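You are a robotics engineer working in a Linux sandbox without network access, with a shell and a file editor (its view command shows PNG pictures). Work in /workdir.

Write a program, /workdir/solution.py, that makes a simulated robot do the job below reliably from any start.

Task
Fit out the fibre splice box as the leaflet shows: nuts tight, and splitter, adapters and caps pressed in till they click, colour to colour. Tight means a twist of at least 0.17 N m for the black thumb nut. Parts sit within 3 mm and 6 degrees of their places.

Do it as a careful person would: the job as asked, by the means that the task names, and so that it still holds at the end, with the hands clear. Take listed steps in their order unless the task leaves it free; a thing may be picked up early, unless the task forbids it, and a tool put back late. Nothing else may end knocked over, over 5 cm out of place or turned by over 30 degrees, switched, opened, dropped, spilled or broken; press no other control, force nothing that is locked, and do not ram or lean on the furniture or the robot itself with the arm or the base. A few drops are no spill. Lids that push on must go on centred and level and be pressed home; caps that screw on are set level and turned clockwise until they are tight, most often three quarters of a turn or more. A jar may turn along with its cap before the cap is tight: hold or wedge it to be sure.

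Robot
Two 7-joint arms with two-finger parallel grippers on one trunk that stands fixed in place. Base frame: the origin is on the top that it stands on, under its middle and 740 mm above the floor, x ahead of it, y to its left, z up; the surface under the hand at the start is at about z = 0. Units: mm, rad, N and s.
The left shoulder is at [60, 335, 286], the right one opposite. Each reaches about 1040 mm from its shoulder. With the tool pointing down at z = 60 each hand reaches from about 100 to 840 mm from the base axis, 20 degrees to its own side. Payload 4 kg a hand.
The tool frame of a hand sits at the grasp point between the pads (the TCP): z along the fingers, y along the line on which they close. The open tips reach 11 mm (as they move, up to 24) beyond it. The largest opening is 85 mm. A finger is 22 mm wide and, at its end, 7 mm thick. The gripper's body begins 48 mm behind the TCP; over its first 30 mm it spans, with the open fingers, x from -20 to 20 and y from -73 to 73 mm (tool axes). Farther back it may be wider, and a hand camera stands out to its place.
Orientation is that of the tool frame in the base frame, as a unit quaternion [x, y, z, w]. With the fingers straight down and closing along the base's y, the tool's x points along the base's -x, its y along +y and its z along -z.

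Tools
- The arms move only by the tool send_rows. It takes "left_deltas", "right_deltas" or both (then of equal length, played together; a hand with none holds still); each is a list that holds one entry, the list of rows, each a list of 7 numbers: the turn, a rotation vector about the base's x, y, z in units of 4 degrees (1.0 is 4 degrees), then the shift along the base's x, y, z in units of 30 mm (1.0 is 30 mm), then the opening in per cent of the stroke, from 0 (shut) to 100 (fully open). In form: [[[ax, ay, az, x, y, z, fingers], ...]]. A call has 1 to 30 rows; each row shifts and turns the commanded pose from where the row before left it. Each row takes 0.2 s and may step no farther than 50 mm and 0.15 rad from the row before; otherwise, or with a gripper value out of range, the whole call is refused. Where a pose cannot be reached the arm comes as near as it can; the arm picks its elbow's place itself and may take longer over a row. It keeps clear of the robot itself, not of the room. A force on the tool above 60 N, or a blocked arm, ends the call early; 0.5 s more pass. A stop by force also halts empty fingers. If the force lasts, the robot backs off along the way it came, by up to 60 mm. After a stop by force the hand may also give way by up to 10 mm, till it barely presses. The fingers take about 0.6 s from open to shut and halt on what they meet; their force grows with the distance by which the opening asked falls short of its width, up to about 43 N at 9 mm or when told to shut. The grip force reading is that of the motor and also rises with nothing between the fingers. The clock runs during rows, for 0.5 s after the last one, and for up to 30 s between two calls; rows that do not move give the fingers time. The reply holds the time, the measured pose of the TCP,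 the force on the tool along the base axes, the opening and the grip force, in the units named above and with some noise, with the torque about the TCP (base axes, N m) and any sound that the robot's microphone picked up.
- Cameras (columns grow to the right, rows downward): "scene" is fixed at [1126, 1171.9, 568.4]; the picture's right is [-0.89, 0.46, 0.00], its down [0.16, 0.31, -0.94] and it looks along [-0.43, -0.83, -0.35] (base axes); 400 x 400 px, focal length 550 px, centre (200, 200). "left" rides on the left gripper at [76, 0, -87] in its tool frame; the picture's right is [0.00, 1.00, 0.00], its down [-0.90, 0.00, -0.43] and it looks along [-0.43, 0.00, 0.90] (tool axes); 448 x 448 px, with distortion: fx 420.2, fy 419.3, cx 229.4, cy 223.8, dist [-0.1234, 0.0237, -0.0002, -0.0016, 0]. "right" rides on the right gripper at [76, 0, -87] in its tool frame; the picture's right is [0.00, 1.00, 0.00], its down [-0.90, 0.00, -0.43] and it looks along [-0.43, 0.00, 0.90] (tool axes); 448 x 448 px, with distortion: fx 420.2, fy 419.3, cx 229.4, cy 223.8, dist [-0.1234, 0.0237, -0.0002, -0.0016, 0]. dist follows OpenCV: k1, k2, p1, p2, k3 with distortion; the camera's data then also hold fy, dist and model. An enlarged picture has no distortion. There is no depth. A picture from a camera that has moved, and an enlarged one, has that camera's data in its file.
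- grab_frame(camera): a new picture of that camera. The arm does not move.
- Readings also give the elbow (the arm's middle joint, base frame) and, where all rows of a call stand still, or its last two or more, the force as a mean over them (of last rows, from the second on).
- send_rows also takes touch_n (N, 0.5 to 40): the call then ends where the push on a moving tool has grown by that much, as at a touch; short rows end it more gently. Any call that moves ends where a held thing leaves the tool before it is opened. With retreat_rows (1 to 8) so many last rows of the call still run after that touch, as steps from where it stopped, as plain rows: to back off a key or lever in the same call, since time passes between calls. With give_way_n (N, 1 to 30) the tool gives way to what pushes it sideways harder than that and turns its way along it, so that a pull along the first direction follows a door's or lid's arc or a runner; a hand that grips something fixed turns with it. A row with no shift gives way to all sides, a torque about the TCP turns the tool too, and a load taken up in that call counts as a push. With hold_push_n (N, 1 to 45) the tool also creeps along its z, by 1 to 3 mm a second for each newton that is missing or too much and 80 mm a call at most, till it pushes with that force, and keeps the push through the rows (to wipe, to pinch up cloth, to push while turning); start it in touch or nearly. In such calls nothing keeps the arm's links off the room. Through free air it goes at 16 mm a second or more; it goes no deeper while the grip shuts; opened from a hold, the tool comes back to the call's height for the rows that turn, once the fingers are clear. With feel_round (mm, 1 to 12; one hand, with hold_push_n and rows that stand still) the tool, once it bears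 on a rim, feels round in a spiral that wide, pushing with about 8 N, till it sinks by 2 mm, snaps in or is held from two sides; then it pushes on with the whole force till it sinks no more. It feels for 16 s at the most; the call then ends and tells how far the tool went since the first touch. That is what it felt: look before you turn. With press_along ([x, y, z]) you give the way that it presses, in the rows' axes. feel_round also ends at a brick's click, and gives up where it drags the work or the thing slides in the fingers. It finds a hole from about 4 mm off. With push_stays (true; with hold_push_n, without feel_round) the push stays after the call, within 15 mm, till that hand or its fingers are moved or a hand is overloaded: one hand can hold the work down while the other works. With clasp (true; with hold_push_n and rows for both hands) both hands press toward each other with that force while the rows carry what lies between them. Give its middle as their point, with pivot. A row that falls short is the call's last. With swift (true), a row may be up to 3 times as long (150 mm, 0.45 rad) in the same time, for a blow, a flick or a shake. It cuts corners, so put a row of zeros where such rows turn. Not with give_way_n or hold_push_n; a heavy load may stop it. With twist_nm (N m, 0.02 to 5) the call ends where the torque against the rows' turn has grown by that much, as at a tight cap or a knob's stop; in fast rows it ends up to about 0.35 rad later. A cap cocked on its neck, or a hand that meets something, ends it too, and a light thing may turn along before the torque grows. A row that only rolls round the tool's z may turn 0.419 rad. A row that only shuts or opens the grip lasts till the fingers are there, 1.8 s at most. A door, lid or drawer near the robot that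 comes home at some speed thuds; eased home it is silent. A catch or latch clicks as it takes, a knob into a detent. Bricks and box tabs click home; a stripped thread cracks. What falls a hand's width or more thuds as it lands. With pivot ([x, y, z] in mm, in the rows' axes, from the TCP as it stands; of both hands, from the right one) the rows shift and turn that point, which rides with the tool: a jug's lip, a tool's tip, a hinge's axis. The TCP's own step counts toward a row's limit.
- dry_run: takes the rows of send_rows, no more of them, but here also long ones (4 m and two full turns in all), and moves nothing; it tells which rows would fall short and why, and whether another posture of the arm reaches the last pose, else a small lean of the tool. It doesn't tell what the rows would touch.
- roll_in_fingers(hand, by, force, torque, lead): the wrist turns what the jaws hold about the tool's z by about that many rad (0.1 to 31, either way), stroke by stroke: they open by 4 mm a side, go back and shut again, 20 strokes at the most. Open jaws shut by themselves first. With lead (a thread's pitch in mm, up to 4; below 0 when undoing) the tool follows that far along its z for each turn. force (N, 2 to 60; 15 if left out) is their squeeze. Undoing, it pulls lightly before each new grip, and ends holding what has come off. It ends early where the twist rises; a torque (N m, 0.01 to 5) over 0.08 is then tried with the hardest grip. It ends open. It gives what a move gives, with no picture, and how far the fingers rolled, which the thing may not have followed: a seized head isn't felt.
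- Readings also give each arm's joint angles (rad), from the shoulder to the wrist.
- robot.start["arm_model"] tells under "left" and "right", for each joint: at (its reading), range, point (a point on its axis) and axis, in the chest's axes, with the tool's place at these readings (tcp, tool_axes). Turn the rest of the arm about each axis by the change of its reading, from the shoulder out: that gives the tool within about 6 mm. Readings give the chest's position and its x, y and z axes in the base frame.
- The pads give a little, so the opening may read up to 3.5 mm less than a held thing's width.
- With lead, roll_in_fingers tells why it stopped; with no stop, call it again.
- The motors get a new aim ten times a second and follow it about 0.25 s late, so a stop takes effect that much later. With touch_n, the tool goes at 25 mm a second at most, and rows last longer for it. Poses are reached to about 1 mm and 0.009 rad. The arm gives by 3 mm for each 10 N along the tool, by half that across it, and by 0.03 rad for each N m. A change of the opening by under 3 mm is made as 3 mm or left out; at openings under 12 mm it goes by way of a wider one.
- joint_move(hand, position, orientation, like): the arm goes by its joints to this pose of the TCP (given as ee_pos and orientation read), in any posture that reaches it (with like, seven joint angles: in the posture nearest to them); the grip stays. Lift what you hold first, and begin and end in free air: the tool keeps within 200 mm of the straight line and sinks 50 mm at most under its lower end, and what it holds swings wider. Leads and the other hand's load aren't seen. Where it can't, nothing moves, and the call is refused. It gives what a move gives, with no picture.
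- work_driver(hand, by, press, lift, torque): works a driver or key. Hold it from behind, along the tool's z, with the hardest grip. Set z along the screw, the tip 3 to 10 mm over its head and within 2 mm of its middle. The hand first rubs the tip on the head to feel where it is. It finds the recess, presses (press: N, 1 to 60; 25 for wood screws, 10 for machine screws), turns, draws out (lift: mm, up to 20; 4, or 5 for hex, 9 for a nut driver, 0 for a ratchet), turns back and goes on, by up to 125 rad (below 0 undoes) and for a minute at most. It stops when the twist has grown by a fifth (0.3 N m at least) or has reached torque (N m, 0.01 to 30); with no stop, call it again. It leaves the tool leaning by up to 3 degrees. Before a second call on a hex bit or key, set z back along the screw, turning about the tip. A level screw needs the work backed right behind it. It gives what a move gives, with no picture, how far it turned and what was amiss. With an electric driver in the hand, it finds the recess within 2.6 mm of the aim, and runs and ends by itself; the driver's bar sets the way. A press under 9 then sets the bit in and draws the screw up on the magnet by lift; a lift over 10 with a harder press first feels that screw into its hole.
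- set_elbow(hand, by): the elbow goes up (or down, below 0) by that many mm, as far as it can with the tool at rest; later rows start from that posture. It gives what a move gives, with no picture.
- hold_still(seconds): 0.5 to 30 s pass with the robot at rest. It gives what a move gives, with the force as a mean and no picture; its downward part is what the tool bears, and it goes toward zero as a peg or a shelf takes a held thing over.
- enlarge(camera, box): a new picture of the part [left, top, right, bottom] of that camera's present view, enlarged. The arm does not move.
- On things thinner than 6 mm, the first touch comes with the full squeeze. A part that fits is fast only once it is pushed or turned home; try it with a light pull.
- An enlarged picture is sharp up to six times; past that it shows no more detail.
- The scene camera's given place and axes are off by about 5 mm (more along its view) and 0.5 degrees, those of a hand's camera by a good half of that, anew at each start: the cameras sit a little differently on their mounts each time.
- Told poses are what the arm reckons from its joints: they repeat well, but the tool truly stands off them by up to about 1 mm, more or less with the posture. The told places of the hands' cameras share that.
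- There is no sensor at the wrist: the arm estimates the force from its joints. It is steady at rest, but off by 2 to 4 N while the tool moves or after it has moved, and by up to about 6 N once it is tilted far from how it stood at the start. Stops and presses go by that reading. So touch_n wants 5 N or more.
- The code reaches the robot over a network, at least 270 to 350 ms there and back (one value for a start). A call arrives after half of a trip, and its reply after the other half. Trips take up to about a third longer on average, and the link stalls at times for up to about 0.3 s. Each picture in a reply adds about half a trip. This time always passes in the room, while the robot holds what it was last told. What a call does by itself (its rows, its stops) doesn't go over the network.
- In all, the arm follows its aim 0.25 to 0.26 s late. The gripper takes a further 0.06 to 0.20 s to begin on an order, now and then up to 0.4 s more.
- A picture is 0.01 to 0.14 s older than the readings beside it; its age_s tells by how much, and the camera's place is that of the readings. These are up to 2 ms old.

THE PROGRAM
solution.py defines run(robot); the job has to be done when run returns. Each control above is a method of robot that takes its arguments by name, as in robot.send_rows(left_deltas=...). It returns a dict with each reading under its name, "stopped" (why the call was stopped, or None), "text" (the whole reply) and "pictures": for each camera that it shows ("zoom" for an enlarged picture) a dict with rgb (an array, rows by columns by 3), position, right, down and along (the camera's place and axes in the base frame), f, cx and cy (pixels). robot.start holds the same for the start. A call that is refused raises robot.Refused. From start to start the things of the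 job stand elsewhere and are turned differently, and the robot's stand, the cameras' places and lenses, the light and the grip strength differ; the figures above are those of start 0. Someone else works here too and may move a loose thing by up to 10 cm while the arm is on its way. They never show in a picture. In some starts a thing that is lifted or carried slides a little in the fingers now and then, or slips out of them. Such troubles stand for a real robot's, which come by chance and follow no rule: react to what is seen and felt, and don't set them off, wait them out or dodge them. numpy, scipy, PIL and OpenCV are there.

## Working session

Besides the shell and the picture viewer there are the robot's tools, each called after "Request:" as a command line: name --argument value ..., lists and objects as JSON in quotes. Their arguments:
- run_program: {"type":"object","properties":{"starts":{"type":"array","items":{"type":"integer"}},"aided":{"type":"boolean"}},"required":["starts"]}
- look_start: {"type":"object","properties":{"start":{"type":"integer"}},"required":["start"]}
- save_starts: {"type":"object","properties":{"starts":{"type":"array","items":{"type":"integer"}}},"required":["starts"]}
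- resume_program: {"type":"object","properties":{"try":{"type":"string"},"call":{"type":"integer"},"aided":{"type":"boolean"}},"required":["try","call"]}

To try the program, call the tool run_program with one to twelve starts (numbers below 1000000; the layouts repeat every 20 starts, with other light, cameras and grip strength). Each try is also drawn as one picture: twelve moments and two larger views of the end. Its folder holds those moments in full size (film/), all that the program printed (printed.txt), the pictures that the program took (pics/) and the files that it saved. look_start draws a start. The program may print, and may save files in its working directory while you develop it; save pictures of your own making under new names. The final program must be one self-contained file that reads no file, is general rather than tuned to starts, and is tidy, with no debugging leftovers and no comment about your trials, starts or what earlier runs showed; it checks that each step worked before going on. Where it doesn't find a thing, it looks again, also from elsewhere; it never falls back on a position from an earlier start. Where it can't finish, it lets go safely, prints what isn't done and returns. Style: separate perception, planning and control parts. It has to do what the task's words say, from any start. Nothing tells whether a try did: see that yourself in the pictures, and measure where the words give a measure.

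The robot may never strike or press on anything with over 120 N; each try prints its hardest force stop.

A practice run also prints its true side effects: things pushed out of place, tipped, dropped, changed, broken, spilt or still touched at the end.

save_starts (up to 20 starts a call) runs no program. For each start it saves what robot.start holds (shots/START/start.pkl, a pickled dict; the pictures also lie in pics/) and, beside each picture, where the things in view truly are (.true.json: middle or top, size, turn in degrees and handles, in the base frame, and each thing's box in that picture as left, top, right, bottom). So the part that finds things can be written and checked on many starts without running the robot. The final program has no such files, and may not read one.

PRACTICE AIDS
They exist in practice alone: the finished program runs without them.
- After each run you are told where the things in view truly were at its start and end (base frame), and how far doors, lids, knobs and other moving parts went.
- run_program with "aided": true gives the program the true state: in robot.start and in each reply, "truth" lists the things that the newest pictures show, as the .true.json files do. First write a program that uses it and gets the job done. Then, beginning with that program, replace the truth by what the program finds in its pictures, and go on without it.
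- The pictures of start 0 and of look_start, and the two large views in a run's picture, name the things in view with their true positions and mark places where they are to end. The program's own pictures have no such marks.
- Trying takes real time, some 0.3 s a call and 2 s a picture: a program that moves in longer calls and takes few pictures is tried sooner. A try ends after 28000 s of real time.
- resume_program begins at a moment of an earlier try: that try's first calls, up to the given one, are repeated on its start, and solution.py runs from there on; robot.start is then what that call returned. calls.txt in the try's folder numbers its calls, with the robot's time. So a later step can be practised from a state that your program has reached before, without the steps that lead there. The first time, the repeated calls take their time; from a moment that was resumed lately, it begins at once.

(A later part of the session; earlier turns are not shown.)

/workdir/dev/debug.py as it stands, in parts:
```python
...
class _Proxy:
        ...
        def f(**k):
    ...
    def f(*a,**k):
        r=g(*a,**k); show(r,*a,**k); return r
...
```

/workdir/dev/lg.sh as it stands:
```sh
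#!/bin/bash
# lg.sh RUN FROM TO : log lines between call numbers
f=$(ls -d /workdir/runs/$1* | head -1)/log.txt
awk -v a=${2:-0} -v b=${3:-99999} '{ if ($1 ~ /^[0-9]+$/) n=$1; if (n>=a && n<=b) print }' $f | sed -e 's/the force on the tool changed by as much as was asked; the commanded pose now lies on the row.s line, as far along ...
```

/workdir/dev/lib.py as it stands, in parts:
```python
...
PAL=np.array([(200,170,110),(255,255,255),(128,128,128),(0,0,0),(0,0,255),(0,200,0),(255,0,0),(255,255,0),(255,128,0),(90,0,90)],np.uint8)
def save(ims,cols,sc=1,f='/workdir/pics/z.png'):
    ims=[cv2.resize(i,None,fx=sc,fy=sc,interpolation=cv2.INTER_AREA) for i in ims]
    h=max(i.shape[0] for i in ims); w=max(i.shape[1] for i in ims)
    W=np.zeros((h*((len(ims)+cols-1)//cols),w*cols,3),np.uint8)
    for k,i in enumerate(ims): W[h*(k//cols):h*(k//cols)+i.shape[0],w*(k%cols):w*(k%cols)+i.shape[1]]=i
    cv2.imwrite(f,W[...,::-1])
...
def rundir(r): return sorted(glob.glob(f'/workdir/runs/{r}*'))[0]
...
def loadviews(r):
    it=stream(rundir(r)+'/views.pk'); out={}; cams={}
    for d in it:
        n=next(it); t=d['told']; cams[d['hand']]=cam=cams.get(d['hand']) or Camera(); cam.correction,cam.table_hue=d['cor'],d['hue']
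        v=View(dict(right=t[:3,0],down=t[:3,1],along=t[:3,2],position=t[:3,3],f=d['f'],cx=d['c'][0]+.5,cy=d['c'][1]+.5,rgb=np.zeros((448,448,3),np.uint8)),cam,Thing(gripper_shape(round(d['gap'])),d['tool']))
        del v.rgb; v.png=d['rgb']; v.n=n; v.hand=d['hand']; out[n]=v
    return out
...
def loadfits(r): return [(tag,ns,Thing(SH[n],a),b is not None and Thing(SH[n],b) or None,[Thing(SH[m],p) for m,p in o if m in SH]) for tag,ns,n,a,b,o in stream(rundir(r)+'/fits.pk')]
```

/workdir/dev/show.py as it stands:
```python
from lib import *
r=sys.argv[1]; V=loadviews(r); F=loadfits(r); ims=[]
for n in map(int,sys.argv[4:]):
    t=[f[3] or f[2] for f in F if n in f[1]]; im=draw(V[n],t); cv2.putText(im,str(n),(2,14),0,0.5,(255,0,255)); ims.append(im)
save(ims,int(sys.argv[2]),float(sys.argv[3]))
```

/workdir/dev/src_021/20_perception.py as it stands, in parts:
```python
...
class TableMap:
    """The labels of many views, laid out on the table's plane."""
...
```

```bash
cd /workdir/dev && python3 show.py 021_start82 3 0.9 70 80 110; ls ../runs/021_start82 ../runs/021_start82/film; W=200 ./lg.sh 021_start82 0 66 | grep -v '^      err' | cut -c1-260 | tail -50
```

```text
../runs/021_start82:
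calls.txt
film
film.png
fits.pk
log.txt
pics
printed.txt
solution.py
stock142.pk
stock151.pk
stock160.pk
stock195.pk
stock204.pk
stock231.pk
stock240.pk
stock275.pk
stock284.pk
stock311.pk
stock320.pk
stock64.pk
views.pk

../runs/021_start82/film:
00_0s.png
01_26s.png
02_46s.png
03_72s.png
04_120s.png
05_144s.png
06_183s.png
07_218s.png
08_278s.png
09_367s.png
10_431s.png
11_542s.png
1 1s l 3  [433.4, 152.6, 340.0] F [-0.5, -0.7, -1.0] gap 85.2 0.0
2 3s r 2  [377.3, -262.7, 340.0] F [0.3, 0.8, -0.5] gap 85.2 0.1
4 7s r 17  [469.4, -479.9, 320.0] F [-1.2, -1.3, 0.2] gap 85.2 0.1
6 14s l 25  [390.1, 99.8, 340.4] F [1.0, 1.9, -0.4] gap 85.2 0.0
9 18s l 14  [339.5, 30.3, 340.4] F [2.0, 1.3, 0.6] gap 85.2 0.0
12 22s l 8  [589.6, 29.9, 340.2] F [-1.1, 1.4, 1.2] gap 85.2 0.1
15 26s l 9  [599.9, 300.8, 340.0] F [-0.2, -1.4, -0.8] gap 85.2 0.0
18 29s l 10  [450.4, 329.8, 340.0] F [0.8, -0.2, 0.4] gap 85.2 0.0
21 32s l 6  [470.1, 480.1, 320.7] F [-0.1, -0.2, -1.1] gap 85.2 0.1
23 36s r 11  [389.3, -99.8, 339.4] F [-1.0, 0.3, -1.7] gap 85.2 0.1
26 41s r 14  [340.0, -30.7, 340.4] F [-1.2, -0.9, 1.2] gap 85.2 0.2
28 dry right hand would fall short: row 2, 3, 4, 5, 6 (row 2: joint 1 at its end (1 is at the shoulder); short by 42.0 mm and 0.0 rad; another posture of the arm reaches the last pose)
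29 dry right hand would fall short: row 11, 12 (row 11: joint 1 at its end (1 is at the shoulder); short by 32.0 mm and 0.0 rad; another posture of the arm reaches the last pose)
30 dry right hand would fall short: row 2, 3, 4, 5, 6 (row 2: joint 1 at its end (1 is at the shoulder); short by 42.0 mm and 0.0 rad; another posture of the arm reaches the last pose)
31 dry right hand would fall short: row 11, 12 (row 11: joint 1 at its end (1 is at the shoulder); short by 32.0 mm and 0.0 rad; another posture of the arm reaches the last pose)
33 46s r 11  [599.7, -301.1, 339.2] F [-1.5, 1.3, -0.1] gap 85.2 0.1
36 50s r 10  [450.2, -329.8, 340.4] F [-0.4, -0.1, 0.6] gap 85.2 0.1
39 58s r 13  [440.5, -127.8, 190.3] F [-0.9, 1.0, 0.1] gap 85.2 0.0
41 dry right hand would fall short: row 3 (row 3: joint 1 at its end (1 is at the shoulder); short by 5.0 mm and 0.0 rad; another posture of the arm reaches the last pose)
42 dry right hand would fall short: row 9 (row 9: joint 1 at its end (1 is at the shoulder); short by 6.0 mm and 0.0 rad; another posture of the arm reaches the last pose)
43 dry right hand would fall short: row 3 (row 3: joint 1 at its end (1 is at the shoulder); short by 5.0 mm and 0.0 rad; another posture of the arm reaches the last pose)
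44 dry right hand would fall short: row 9 (row 9: joint 1 at its end (1 is at the shoulder); short by 6.0 mm and 0.0 rad; another posture of the arm reaches the last pose)
46 65s r 14  [399.6, -77.3, 160.1] F [1.3, -0.5, -1.4] gap 85.2 0.1
49 70s r 14  [420.0, -77.3, 189.7] F [-1.5, 1.3, -0.2] gap 85.2 0.1
   camera [ 0.22 -2.33 -2.72  0.12 -0.12 -0.08] (403.7,-77.4,0.0 y45.0 z[0. 0. 1.])
52 76s r 19  [469.9, -480.0, 320.2] F [-0.9, 0.9, 0.4] gap 85.2 0.1
54 80s l 14  [443.2, -27.9, 189.2] F [0.9, -0.3, 1.5] gap 85.2 0.0
57 83s l 5  [443.7, -127.2, 189.6] F [-0.9, 2.0, 0.8] gap 85.2 0.0
60 88s l 14  [404.5, -76.8, 160.0] F [-0.1, 0.7, 1.1] gap 85.2 0.1
63 93s l 14  [423.7, -76.9, 190.2] F [-0.9, -0.1, 1.2] gap 85.2 0.1
   camera [-1.01  1.49 -3.94 -0.03  0.05  0.01] (403.1,-77.3,0.0 y45.1 z[0. 0. 1.])
   stock [7, 10, 13, 16, 19, 24, 27, 34, 37] 17 [('green cap', [291.0, 13.0, 9.0]), ('thumb nut', [528.0, 201.0, 7.0]), ('grommet', [484.0, 179.0, 13.0]), ('grommet', [562.0, 141.0, 13.0]), ('drum', [
66 125s l 19  [469.2, 480.9, 318.5] F [0.5, -0.8, -0.1] gap 85.2 0.1
```

View /workdir/runs/021_start82/film.png

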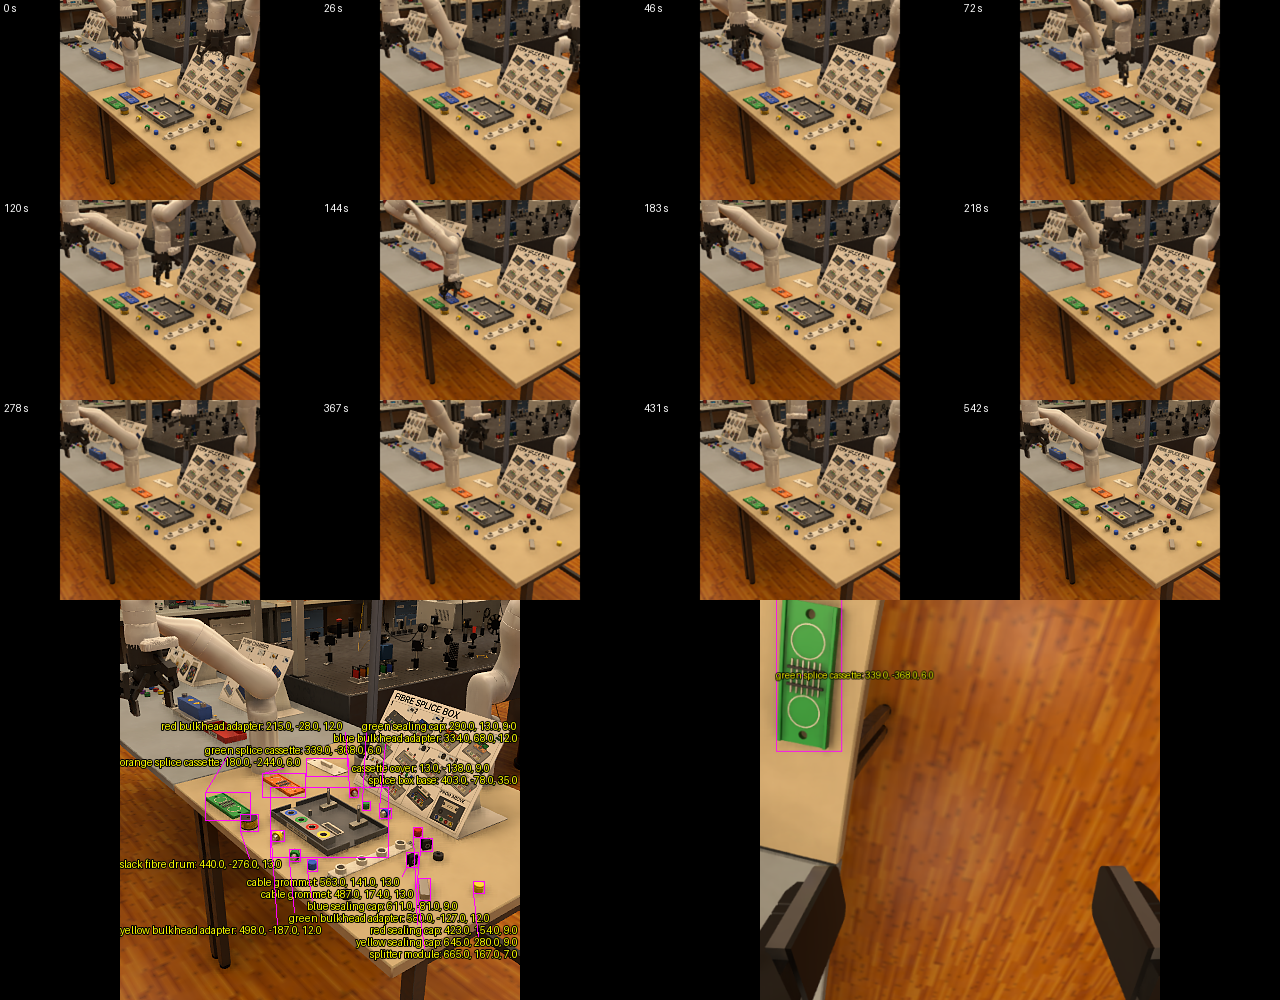

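```bash
cd /workdir/dev && cat > t14.py <<'EOF'
from lib import *
ims=[]
for r in sys.argv[2:]:
    V=loadviews(r); ns=eval([l for l in open(rundir(r)+'/log.txt') if l.startswith('   stock')][0].split('stock')[1].split(']')[0]+']'); sv=[V[n] for n in ns]
    tm=TableMap(sv); im=np.dstack([tm.bare*255,tm.top*160,tm.plain*255]).astype(np.uint8)
    im=np.ascontiguousarray(im.transpose(1,0,2)[::-1,::-1]); cv2.putText(im,r,(2,14),0,0.5,(255,255,255)); ims.append(im)
    if sys.argv[1]=='v':
        save([v.rgb.astype(np.uint8) for v in sv]+[PAL[v.labels] for v in sv],5,0.6,'/workdir/pics/y.png')
save(ims,3)
EOF
python3 t14.py n 021_start61 021_start62 021_start63 021_start65 021_start66 021_start67 021_start71 021_start76 021_start77 021_start79 021_start99 021_start82; python3 t14.py v 021_start82 >/dev/null; cp ../pics/y.png ../pics/y82.png;  python3 t14.py n 021_start61 021_start62 021_start63 021_start65 021_start66 021_start67 021_start71 021_start76 021_start77 021_start79 021_start99 021_start82; head -c 1500 ../runs/021_start82/calls.txt
```

```text
1 1.3 s send_rows
2 2.7 s send_rows
3 3.1 s dry_run
4 7.4 s send_rows
5 7.9 s dry_run
6 13.8 s send_rows
7 14.2 s enlarge
8 14.7 s dry_run
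9 18.4 s send_rows
10 18.8 s enlarge
11 19.4 s dry_run
12 21.9 s send_rows
13 22.2 s enlarge
14 22.8 s dry_run
15 25.6 s send_rows
16 25.9 s enlarge
17 26.5 s dry_run
18 29.3 s send_rows
19 29.7 s enlarge
20 30.2 s dry_run
21 32.3 s send_rows
22 32.7 s dry_run
23 36.0 s send_rows
24 36.4 s enlarge
25 36.9 s dry_run
26 40.6 s send_rows
27 41.0 s enlarge
28 41.6 s dry_run
29 42.0 s dry_run
30 42.5 s dry_run
31 42.8 s dry_run
32 43.2 s dry_run
33 46.3 s send_rows
34 46.7 s enlarge
35 47.3 s dry_run
36 50.2 s send_rows
37 50.6 s enlarge
38 55.0 s dry_run
39 58.5 s send_rows
40 59.0 s enlarge
41 59.5 s dry_run
42 59.9 s dry_run
43 60.4 s dry_run
44 60.8 s dry_run
45 61.3 s dry_run
46 65.0 s send_rows
47 65.4 s enlarge
48 66.0 s dry_run
49 69.7 s send_rows
50 70.1 s enlarge
51 71.8 s dry_run
52 76.5 s send_rows
53 76.9 s dry_run
54 80.5 s send_rows
55 80.9 s enlarge
56 81.5 s dry_run
57 83.3 s send_rows
58 83.7 s enlarge
59 84.3 s dry_run
60 88.0 s send_rows
61 88.4 s enlarge
62 89.1 s dry_run
63 92.7 s send_rows
64 93.1 s enlarge
65 120.3 s dry_run
66 125.1 s send_rows
67 125.6 s dry_run
68 126.1 s dry_run
69 128.9 s send_rows
70 129.4 s enlarge
71 130.0 s dry_run
72 131.6 s send_rows
73 132.0 s enlarge
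74 136.0 s dry_run
75 136.5 s dry_run
76 138.1 s send_rows
77 139.5 s send_rows
78 142.0 s send_rows
79 144.0 s send_rows
80 144.3 s enlarge
81
```

View /workdir/pics/z.png

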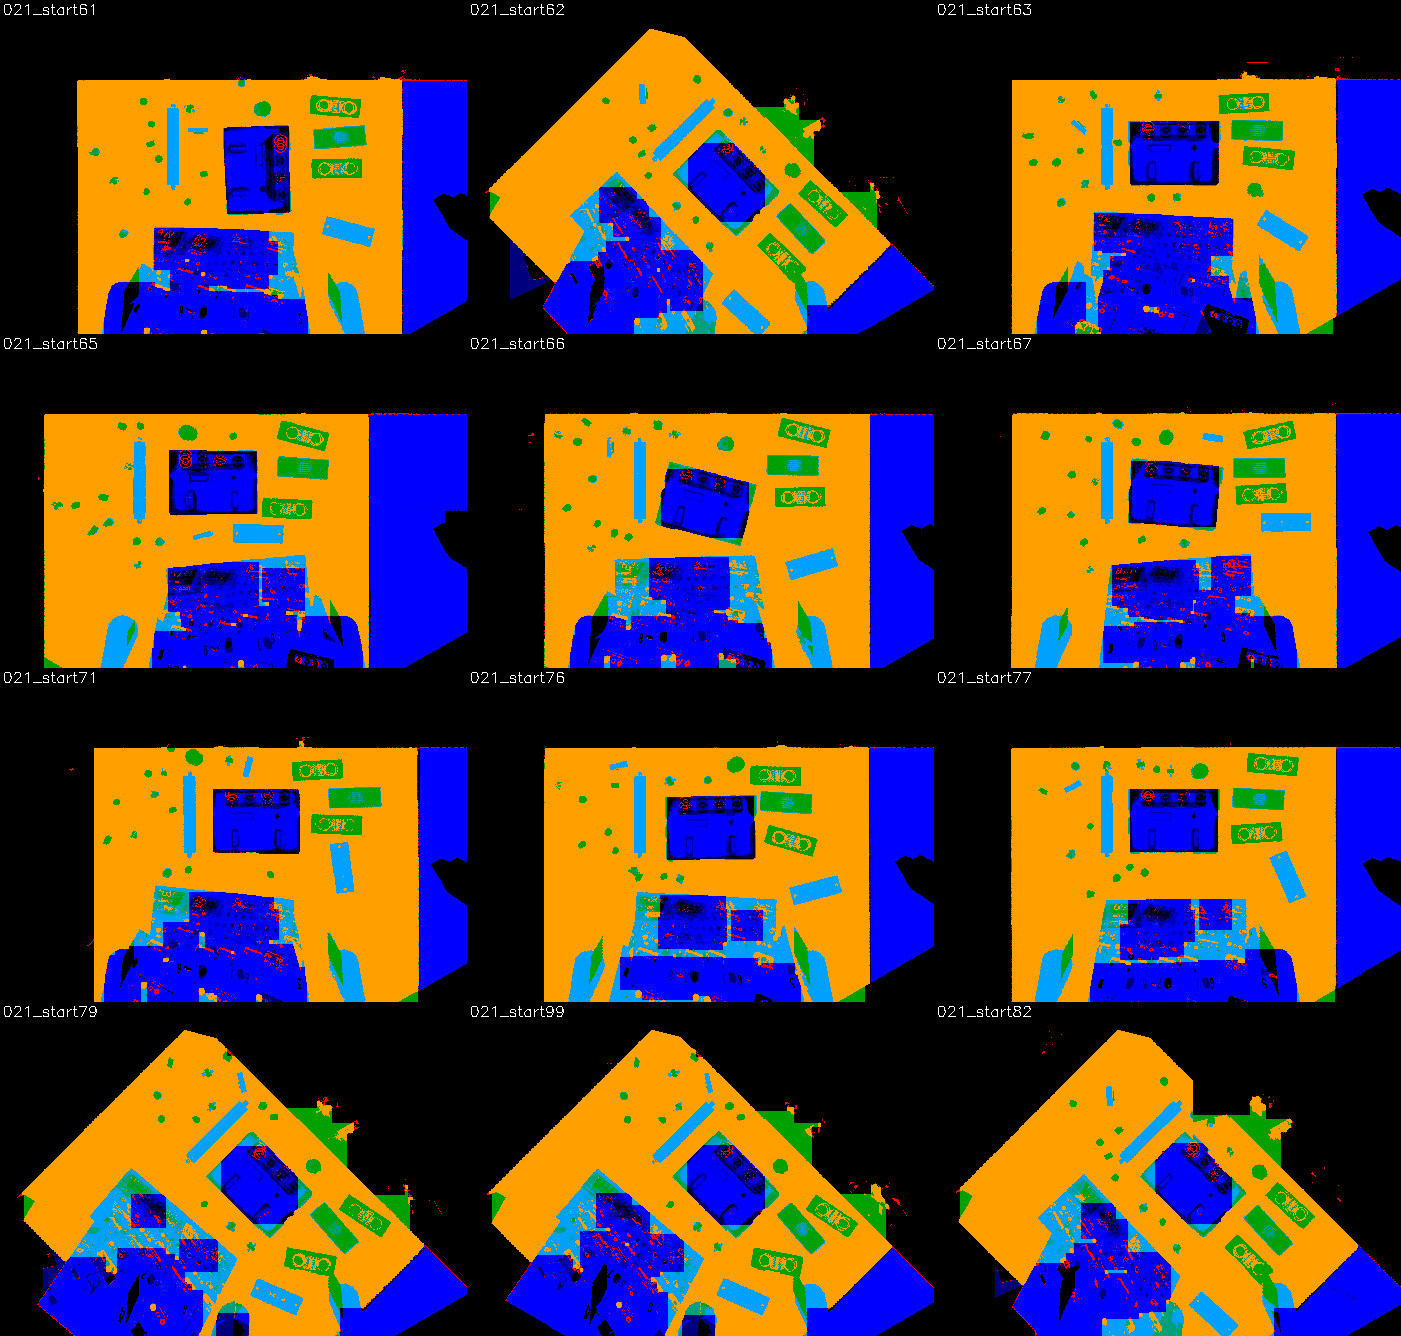

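View /workdir/pics/y82.png

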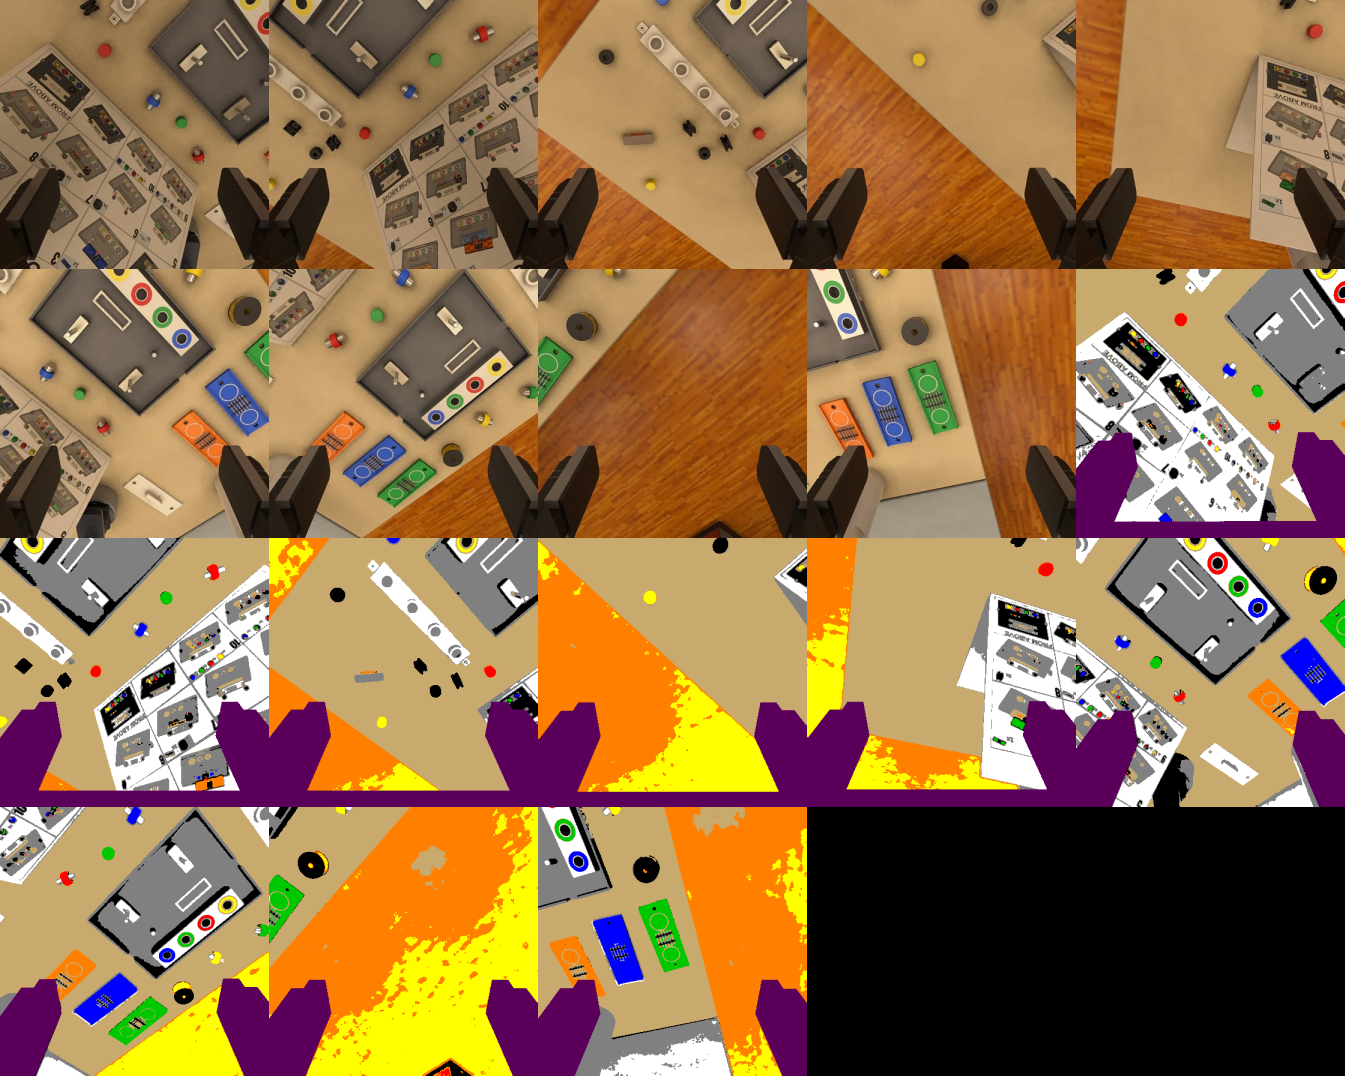

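```bash
cd /workdir/dev && W=220 ./lg.sh 021_start99 700 790 | grep -v '^      err' | grep -v 'fit fit_held' | cut -c1-220
```

```text
701 1460s l 4  [596.5, 110.4, 76.6] F [1.3, 0.8, 1.0] gap 35.1 0.0
702 1462s l 2  [596.3, 110.5, 55.2] F [0.5, -0.1, 1.2] gap 35.1 0.0
703 1464s l 8 {'touch_n': 8} [596.2, 110.6, 26.7] F [0.0, 0.4, 0.7] gap 35.1 0.1
704 1466s l 1  [596.2, 110.6, 26.8] F [0.0, 0.3, 0.9] gap 21.2 30.5
   held 705 [-0.  -0.1  0.5] [-0.2 -0.7  2.2] moved 0.5 0.7 (596.1,110.8,7.8 y-8.2 z[ 0.01 -0.01  1.  ]) [('TRUE', [596.0, 109.0, 9.0], -132.0, 0)]
706 1468s l 4  [595.6, 111.0, 82.2] F [0.1, 1.2, -1.2] gap 21.2 30.4
708 1470s l 21  [570.2, 68.3, 90.5] F [1.3, 1.2, 0.1] gap 0.0 22.3 stopped in row 4: the held thing left the tool; the commanded pose is now the measured one
## Trying again: the red cap left the fingers.
710 1472s l 3  [570.4, 68.7, 124.8] F [-1.2, 1.3, -0.3] gap 0.0 22.4
712 1476s l 13  [469.8, 479.7, 320.1] F [-0.1, 0.8, 0.4] gap 0.0 22.5
714 1479s r 12  [464.6, -105.8, 123.8] F [2.1, -2.3, -0.1] gap 33.1 0.1
716 1481s r 3  [464.7, -105.9, 151.3] F [3.4, -2.8, -0.7] gap 33.1 0.0
     fit measure_box 717 [ 0.1  0.1 -0.3] [-0.  0.  0.] support 0.89 
     fit is_on_seat 717 [ 0.3  0.3 -0.3] [ 0. -0. -0.] support 0.00 like 0.41
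     fit is_on_seat 717 [-0.2  0.2  0.1] [-0.  0.  0.] support 0.00 like 0.33
719 1486s r 12  [469.1, -480.6, 320.3] F [1.6, -1.1, -1.0] gap 33.1 0.1
721 1489s l 12  [569.8, 68.4, 239.6] F [0.0, -0.3, 0.4] gap 85.3 0.1
724 1494s l 13  [569.7, 68.4, 239.6] F [1.0, 1.2, -0.8] gap 85.3 0.0
727 1498s l 13  [569.9, 68.5, 239.5] F [0.1, 0.9, 0.3] gap 85.3 0.0
   stock [722, 725, 728] 1 [('red cap', [573.0, 120.0, 8.0])]
731 1502s l 5  [596.4, 93.7, 112.4] F [1.2, -0.5, 0.9] gap 85.3 0.0
734 1504s l 4  [549.4, 146.0, 111.7] F [1.0, -0.3, 0.3] gap 85.3 0.1
   recognise [732, 735] red cap [573.2 119.8   8.3] (574.2,119.6,8.8 y-0.9 z[-0. -0.  1.]) [('TRUE', [574.0, 118.0, 9.0], -179.0, 180)]
738 1508s l 4  [574.6, 119.5, 77.9] F [0.8, 1.0, 0.5] gap 35.1 0.0
739 1509s l 2  [574.1, 119.7, 55.5] F [0.4, 0.6, 1.6] gap 35.1 0.1
740 1512s l 8 {'touch_n': 8} [574.3, 119.7, 27.8] F [0.4, 0.8, -0.1] gap 35.1 0.0
741 1513s l 1  [574.2, 119.7, 27.8] F [0.3, 0.8, 0.1] gap 21.2 30.8
   held 742 [-0.4 -0.1  0.5] [ 0.1 -0.7 -2.5] moved 0.7 0.7 (573.8,119.3,8.3 y1.6 z[0.01 0.01 1.  ]) [('TRUE', [574.0, 118.0, 9.0], -178.0, 180)]
743 1515s l 4  [574.1, 119.4, 82.7] F [0.3, -1.0, -0.6] gap 21.2 31.1
745 1521s l 21  [465.7, -106.8, 124.6] F [-1.7, -0.9, 1.0] gap 21.2 30.6
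   held 746 [ 0.2 -0.2 -0. ] [-0.  -0.  -2.2] moved 0.3 0.0 (465.8,-106.6,105.1 y-87.6 z[ 0. -0.  1.]) [('TRUE', [465.0, -108.0, 105.0], 90.0, 179)]
     fit measure_box 747 [ 0.1  1.7 -0.3] [ 0.  -0.   0.1] support 0.88 
748 1524s l 3  [465.5, -104.1, 79.8] F [-0.5, 0.3, -0.8] gap 21.2 31.5
749 1526s l 14 {'touch_n': 8} [465.2, -104.5, 76.9] F [-0.2, 0.5, -0.2] gap 21.2 30.9 stopped in row 5: TOUCH
750 1528s l 12 {'touch_n': 12.0} [465.3, -104.8, 76.8] F [-0.4, 0.4, -0.4] gap 20.9 30.9 stopped in row 5: TOUCH
751 1529s l 2  [466.7, -104.1, 79.9] F [-0.2, 1.0, -1.0] gap 20.9 31.0
752 1530s l 14 {'touch_n': 8} [467.0, -104.3, 76.7] F [-0.8, 1.0, -0.1] gap 20.9 30.7 stopped in row 5: TOUCH
753 1532s l 12 {'touch_n': 12.0} [464.8, -104.2, 76.5] F [-0.8, 0.1, -0.3] gap 20.9 30.9 stopped in row 6: TOUCH
754 1534s l 2  [464.4, -104.4, 80.3] F [-0.8, 0.5, -0.9] gap 20.9 30.5
755 1536s l 15 {'touch_n': 8} [464.3, -104.8, 76.5] F [-0.3, 0.3, 1.2] gap 20.9 30.5 stopped in row 5: TOUCH
756 1538s l 14 {'touch_n': 12.0} [465.0, -104.1, 76.5] F [-0.3, -0.1, 0.9] gap 20.9 29.9 stopped in row 7: TOUCH
757 1539s l 2  [465.2, -103.6, 79.8] F [-0.7, -0.6, -0.4] gap 20.9 31.4
758 1541s l 14 {'touch_n': 8} [465.0, -103.7, 76.5] F [0.2, -0.1, 0.8] gap 20.9 30.9 stopped in row 5: TOUCH
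759 1543s l 14 {'touch_n': 12.0} [465.3, -104.2, 76.5] F [0.0, -0.4, 0.9] gap 20.9 31.1 stopped in row 6: TOUCH
760 1544s l 2  [464.6, -105.2, 80.1] F [0.2, 0.2, -0.5] gap 20.9 31.0
761 1546s l 14 {'touch_n': 8} [465.8, -105.2, 76.5] F [-0.1, 1.0, 1.1] gap 20.9 30.6 stopped in row 5: TOUCH
762 1548s l 14 {'touch_n': 12.0} [465.4, -104.4, 76.5] F [0.2, 0.6, 1.4] gap 20.9 30.8 stopped in row 7: TOUCH
763 1550s l 3  [464.0, -103.8, 125.1] F [0.7, -0.9, -0.7] gap 20.9 30.6
765 1552s l 3  [465.6, -104.2, 124.9] F [0.8, -0.6, 0.4] gap 20.9 30.1
   held 766 [-0.4  0.3 -0.4] [-0.1  0.   0.1] moved 0.6 0.1 (465.2,-104.0,105.9 y-89.9 z[0. 0. 1.]) [('TRUE', [465.0, -105.0, 106.0], 89.0, 180)]
     fit measure_box 767 [-0.1 -0.1 -0.2] [ 0. -0. -0.] support 0.89 
768 1554s l 3  [465.9, -104.4, 79.5] F [-0.5, 1.2, 0.4] gap 20.9 31.1
769 1556s l 14 {'touch_n': 8} [466.3, -104.7, 76.5] F [-1.1, 1.3, 0.5] gap 20.9 30.9 stopped in row 5: TOUCH
770 1558s l 12 {'touch_n': 12.0} [465.1, -104.4, 76.5] F [-1.0, 1.1, 0.2] gap 20.9 30.4 stopped in row 6: TOUCH
771 1560s l 2  [467.0, -104.7, 79.7] F [-1.0, 1.3, -1.1] gap 20.9 30.9
772 1561s l 14 {'touch_n': 8} [466.9, -104.7, 76.3] F [-2.4, 1.2, 0.7] gap 20.9 31.0 stopped in row 5: TOUCH
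773 1564s l 14 {'touch_n': 12.0} [465.8, -104.7, 76.4] F [-1.9, 0.2, 0.3] gap 20.9 30.6 stopped in row 7: TOUCH
774 1565s l 2  [464.7, -104.5, 79.7] F [-1.1, 0.0, -0.6] gap 20.9 31.2
775 1567s l 14 {'touch_n': 8} [464.6, -104.4, 76.4] F [-1.5, -0.5, 0.7] gap 20.9 30.8 stopped in row 5: TOUCH
776 1568s l 12 {'touch_n': 12.0} [465.6, -104.5, 76.4] F [-1.5, -0.7, 0.6] gap 20.9 31.4 stopped in row 5: TOUCH
777 1570s l 2  [466.0, -103.1, 79.6] F [-1.4, -0.2, -0.3] gap 20.9 31.1
778 1572s l 14 {'touch_n': 8} [466.0, -103.2, 76.2] F [0.0, -0.1, 0.2] gap 20.9 30.9 stopped in row 5: TOUCH
779 1574s l 14 {'touch_n': 12.0} [465.3, -104.4, 76.5] F [0.3, 0.4, 0.6] gap 20.9 30.8 stopped in row 6: TOUCH
780 1575s l 2  [465.4, -105.4, 79.4] F [-0.1, 0.6, -0.6] gap 20.9 31.3
781 1577s l 14 {'touch_n': 8} [465.4, -105.7, 76.3] F [0.2, 0.8, 0.1] gap 20.9 30.6 stopped in row 5: TOUCH
782 1579s l 14 {'touch_n': 12.0} [465.9, -104.9, 76.2] F [0.3, 0.2, -0.2] gap 20.9 30.9 stopped in row 7: TOUCH
783 1580s l 3  [465.3, -103.7, 125.1] F [-1.0, 0.5, 0.0] gap 20.9 30.6
## Trying again: the red cap does not go in.
785 1587s l 26  [490.0, 220.0, 82.5] F [-0.7, -0.5, 0.0] gap 20.9 30.7
786 1589s l 3  [490.0, 219.9, 47.0] F [-0.3, 0.1, 0.2] gap 20.9 31.3
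787 1592s l 11 {'touch_n': 6} [490.1, 220.2, 27.7] F [-0.5, 0.1, 2.6] gap 20.9 30.9 stopped in row 11: TOUCH
788 1593s l 1  [490.1, 220.2, 27.7] F [-0.4, 0.0, 2.0] gap 32.8 0.0
790 1595s l 4  [489.4, 219.9, 82.9] F [1.0, 0.0, -1.0] gap 32.8 0.1
```

```bash
cd /workdir/dev && grep -n "recognise.*cap\|held.*" ../runs/021_start99/log.txt | grep -v "fit fit" | tail -32 | cut -c1-170; python3 - <<'EOF'
from lib import *
V=loadviews('021_start99'); F=loadfits('021_start99')
ns=[n for f in F if f[0]=='rec' and f[2].shape.kind=='cap' for n in f[1]][:8]+[705,742,746,747]
ims=[]
for n in ns:
    im=V[n].rgb.astype(np.uint8).copy(); cv2.putText(im,str(n),(2,14),0,0.5,(255,0,255)); ims.append(im)
save(ims,4,0.75)
EOF
```

```text
998:   recognise [633, 636] blue cap [666.2 228.    8.5] (668.0,228.2,9.2 y2.8 z[ 0. -0.  1.]) [('TRUE', [669.0, 227.0, 9.0], 127.0, 0)]
1012:   held 643 [-0.1  0.2  0.8] [ 0.  -2.3 -0.3] moved 0.9 2.3 (667.7,228.2,8.4 y3.1 z[ 0.01 -0.04  1.  ]) [('TRUE', [668.0, 227.0, 9.0], 127.0, 0)]
1023:   held 648 [ 0.3 -0.2 -0. ] [-0.   0.6  2.2] moved 0.3 0.6 (398.9,-175.0,105.4 y13.0 z[-0.01  0.01  1.  ]) [('TRUE', [398.0, -176.0, 105.0], 139.0, 3)]
1050:   recognise [665, 668] green cap [ 603.  -118.6    8.5] (603.0,-119.1,8.1 y3.8 z[ 0. -0.  1.]) [('TRUE', [603.0, -119.0, 9.0], -103.0, 0)]
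1064:   held 675 [-0.2  0.1  0.1] [-0.1  0.8  2.2] moved 0.3 0.8 (603.0,-119.4,8.0 y1.6 z[-0.01 -0.01  1.  ]) [('TRUE', [603.0, -119.0, 9.0], -103.0, 0)]
1074:   held 679 [ 0.  -0.1 -0.4] [-0.2 -0.3  0.1] moved 0.4 0.3 (431.7,-138.5,105.6 y-30.0 z[0.01 0.01 1.  ]) [('TRUE', [432.0, -138.0, 106.0], -135.0, 1)]
1099:   recognise [695, 698] red cap [594.6 110.5   8.6] (596.1,110.7,8.3 y-6.0 z[-0. -0.  1.]) [('TRUE', [596.0, 109.0, 9.0], -132.0, 0)]
1113:   held 705 [-0.  -0.1  0.5] [-0.2 -0.7  2.2] moved 0.5 0.7 (596.1,110.8,7.8 y-8.2 z[ 0.01 -0.01  1.  ]) [('TRUE', [596.0, 109.0, 9.0], -132.0, 0)]
1116:708 1470s l 21  [570.2, 68.3, 90.5] F [1.3, 1.2, 0.1] gap 0.0 22.3 stopped in row 4 (left hand): the held thing left the tool; the commanded pose is now the measured
1142:   recognise [732, 735] red cap [573.2 119.8   8.3] (574.2,119.6,8.8 y-0.9 z[-0. -0.  1.]) [('TRUE', [574.0, 118.0, 9.0], -179.0, 180)]
1156:   held 742 [-0.4 -0.1  0.5] [ 0.1 -0.7 -2.5] moved 0.7 0.7 (573.8,119.3,8.3 y1.6 z[0.01 0.01 1.  ]) [('TRUE', [574.0, 118.0, 9.0], -178.0, 180)]
1166:   held 746 [ 0.2 -0.2 -0. ] [-0.  -0.  -2.2] moved 0.3 0.0 (465.8,-106.6,105.1 y-87.6 z[ 0. -0.  1.]) [('TRUE', [465.0, -108.0, 105.0], 90.0, 179)]
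1207:   held 766 [-0.4  0.3 -0.4] [-0.1  0.   0.1] moved 0.6 0.1 (465.2,-104.0,105.9 y-89.9 z[0. 0. 1.]) [('TRUE', [465.0, -105.0, 106.0], 89.0, 180)]
1280:   recognise [821, 824] red cap [489.6 220.6   8.5] (489.9,219.6,9.8 y-5.8 z[ 0. -0.  1.]) [('TRUE', [490.0, 219.0, 9.0], -174.0, 180)]
1294:   held 831 [ 0.1 -0.3  0.7] [-0.1 -2.2  2.2] moved 0.8 2.2 (490.1,219.6,9.1 y-8.1 z[ 0.02 -0.04  1.  ]) [('TRUE', [490.0, 219.0, 9.0], -174.0, 180)]
1304:   held 835 [-0.4  0.2  0. ] [0.2 0.8 2.4] moved 0.4 0.9 (463.7,-105.1,104.6 y13.1 z[-0.02  0.01  1.  ]) [('TRUE', [463.0, -106.0, 105.0], -150.0, 177)]
1345:   held 855 [ 0.1 -0.4 -0.2] [-0.1 -0.1  2.3] moved 0.5 0.1 (465.8,-103.9,104.4 y13.2 z[ 0. -0.  1.]) [('TRUE', [465.0, -105.0, 104.0], -148.0, 180)]
1405:   recognise [892, 895] red cap [490.  220.    8.5] (489.4,220.0,9.7 y0.7 z[ 0. -0.  1.]) [('TRUE', [489.0, 219.0, 9.0], -156.0, 180)]
1419:   held 902 [-0.2  0.2  0.8] [ 0.1 -1.3 -2.3] moved 0.9 1.3 (489.1,220.1,8.9 y3.0 z[ 0.01 -0.02  1.  ]) [('TRUE', [489.0, 219.0, 9.0], -156.0, 180)]
1429:   held 906 [-0.1  0.1  0. ] [0.2 1.  2.2] moved 0.1 1.0 (465.4,-106.0,104.0 y13.1 z[-0.02  0.01  1.  ]) [('TRUE', [465.0, -107.0, 104.0], -144.0, 179)]
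1470:   held 926 [ 0.  -0.  -0.2] [ 0.1 -0.3 -0.1] moved 0.2 0.3 (465.1,-103.8,105.1 y15.4 z[ 0.01 -0.01  1.  ]) [('TRUE', [465.0, -105.0, 105.0], -142.0, 179)]
1530:   recognise [963, 966] red cap [490.  220.    8.5] (489.9,220.3,9.5 y1.5 z[ 0. -0.  1.]) [('TRUE', [490.0, 220.0, 9.0], -161.0, 180)]
1544:   held 973 [-0.   0.3  0.5] [-0.  -0.9 -0. ] moved 0.6 0.9 (489.6,220.2,9.0 y1.5 z[ 0.01 -0.02  1.  ]) [('TRUE', [490.0, 219.0, 9.0], -161.0, 180)]
1554:   held 977 [-0.1  0.1 -0.1] [0.1 0.8 2.3] moved 0.2 0.9 (465.8,-106.3,104.6 y12.8 z[-0.02  0.    1.  ]) [('TRUE', [466.0, -107.0, 105.0], -148.0, 179)]
1595:   held 997 [ 0.  -0.3 -0. ] [-0.  -1.1  2.3] moved 0.3 1.1 (465.3,-104.1,105.5 y13.1 z[ 0.01 -0.01  1.  ]) [('TRUE', [465.0, -105.0, 105.0], -147.0, 180)]
1676:   recognise [1064, 1067] red cap [490.1 221.    8.4] (490.1,219.5,9.6 y2.6 z[-0. -0.  1.]) [('TRUE', [490.0, 219.0, 9.0], -156.0, 180)]
1690:   held 1074 [-0.2 -0.1  0.7] [-0.2 -1.4 -2.2] moved 0.7 1.4 (490.2,219.7,9.0 y4.8 z[ 0.02 -0.02  1.  ]) [('TRUE', [490.0, 219.0, 9.0], -156.0, 180)]
1700:   held 1078 [-0.3 -0.3 -0.1] [0.  0.7 2.2] moved 0.4 0.7 (466.3,-107.4,104.8 y12.9 z[-0.01  0.01  1.  ]) [('TRUE', [466.0, -109.0, 105.0], -146.0, 178)]
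1741:   held 1098 [-0.  0.  0.] [-0.1 -0.6  2. ] moved 0.0 0.6 (464.9,-104.2,105.6 y13.8 z[ 0.01 -0.01  1.  ]) [('TRUE', [465.0, -105.0, 106.0], -144.0, 180)]
1801:   recognise [1135, 1138] red cap [490.  220.    8.5] (490.4,219.6,9.1 y-1.1 z[ 0. -0.  1.]) [('TRUE', [491.0, 219.0, 9.0], -154.0, 180)]
1815:   held 1145 [-0.5 -0.1  0.4] [ 0.1 -0.6 -0. ] moved 0.6 0.6 (490.2,220.1,8.7 y-1.1 z[ 0.   -0.01  1.  ]) [('TRUE', [490.0, 219.0, 9.0], -153.0, 180)]
1818:1148 2140s l 26  [485.8, 151.3, 91.1] F [-0.4, 1.7, 0.1] gap 0.0 25.3 stopped in row 6 (left hand): the held thing left the tool; the commanded pose is now the measu
```

View /workdir/pics/z.png

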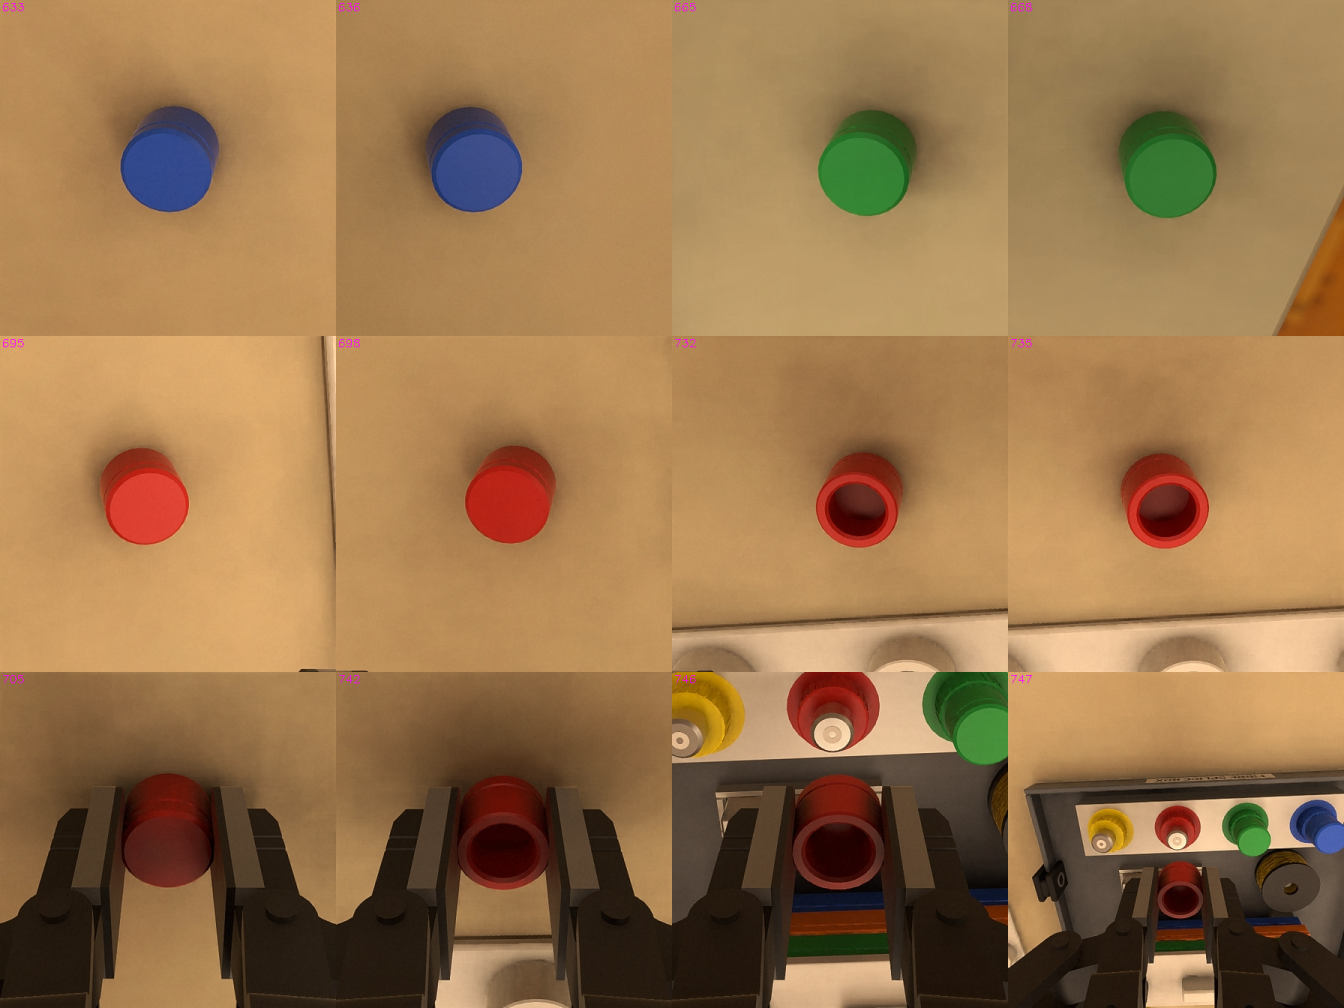

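Request:
save_starts --starts '[82]'

```text
shots/82: start.pkl, pics/000_scene.true.json, pics/000_right.true.json, pics/000_left.true.json
```

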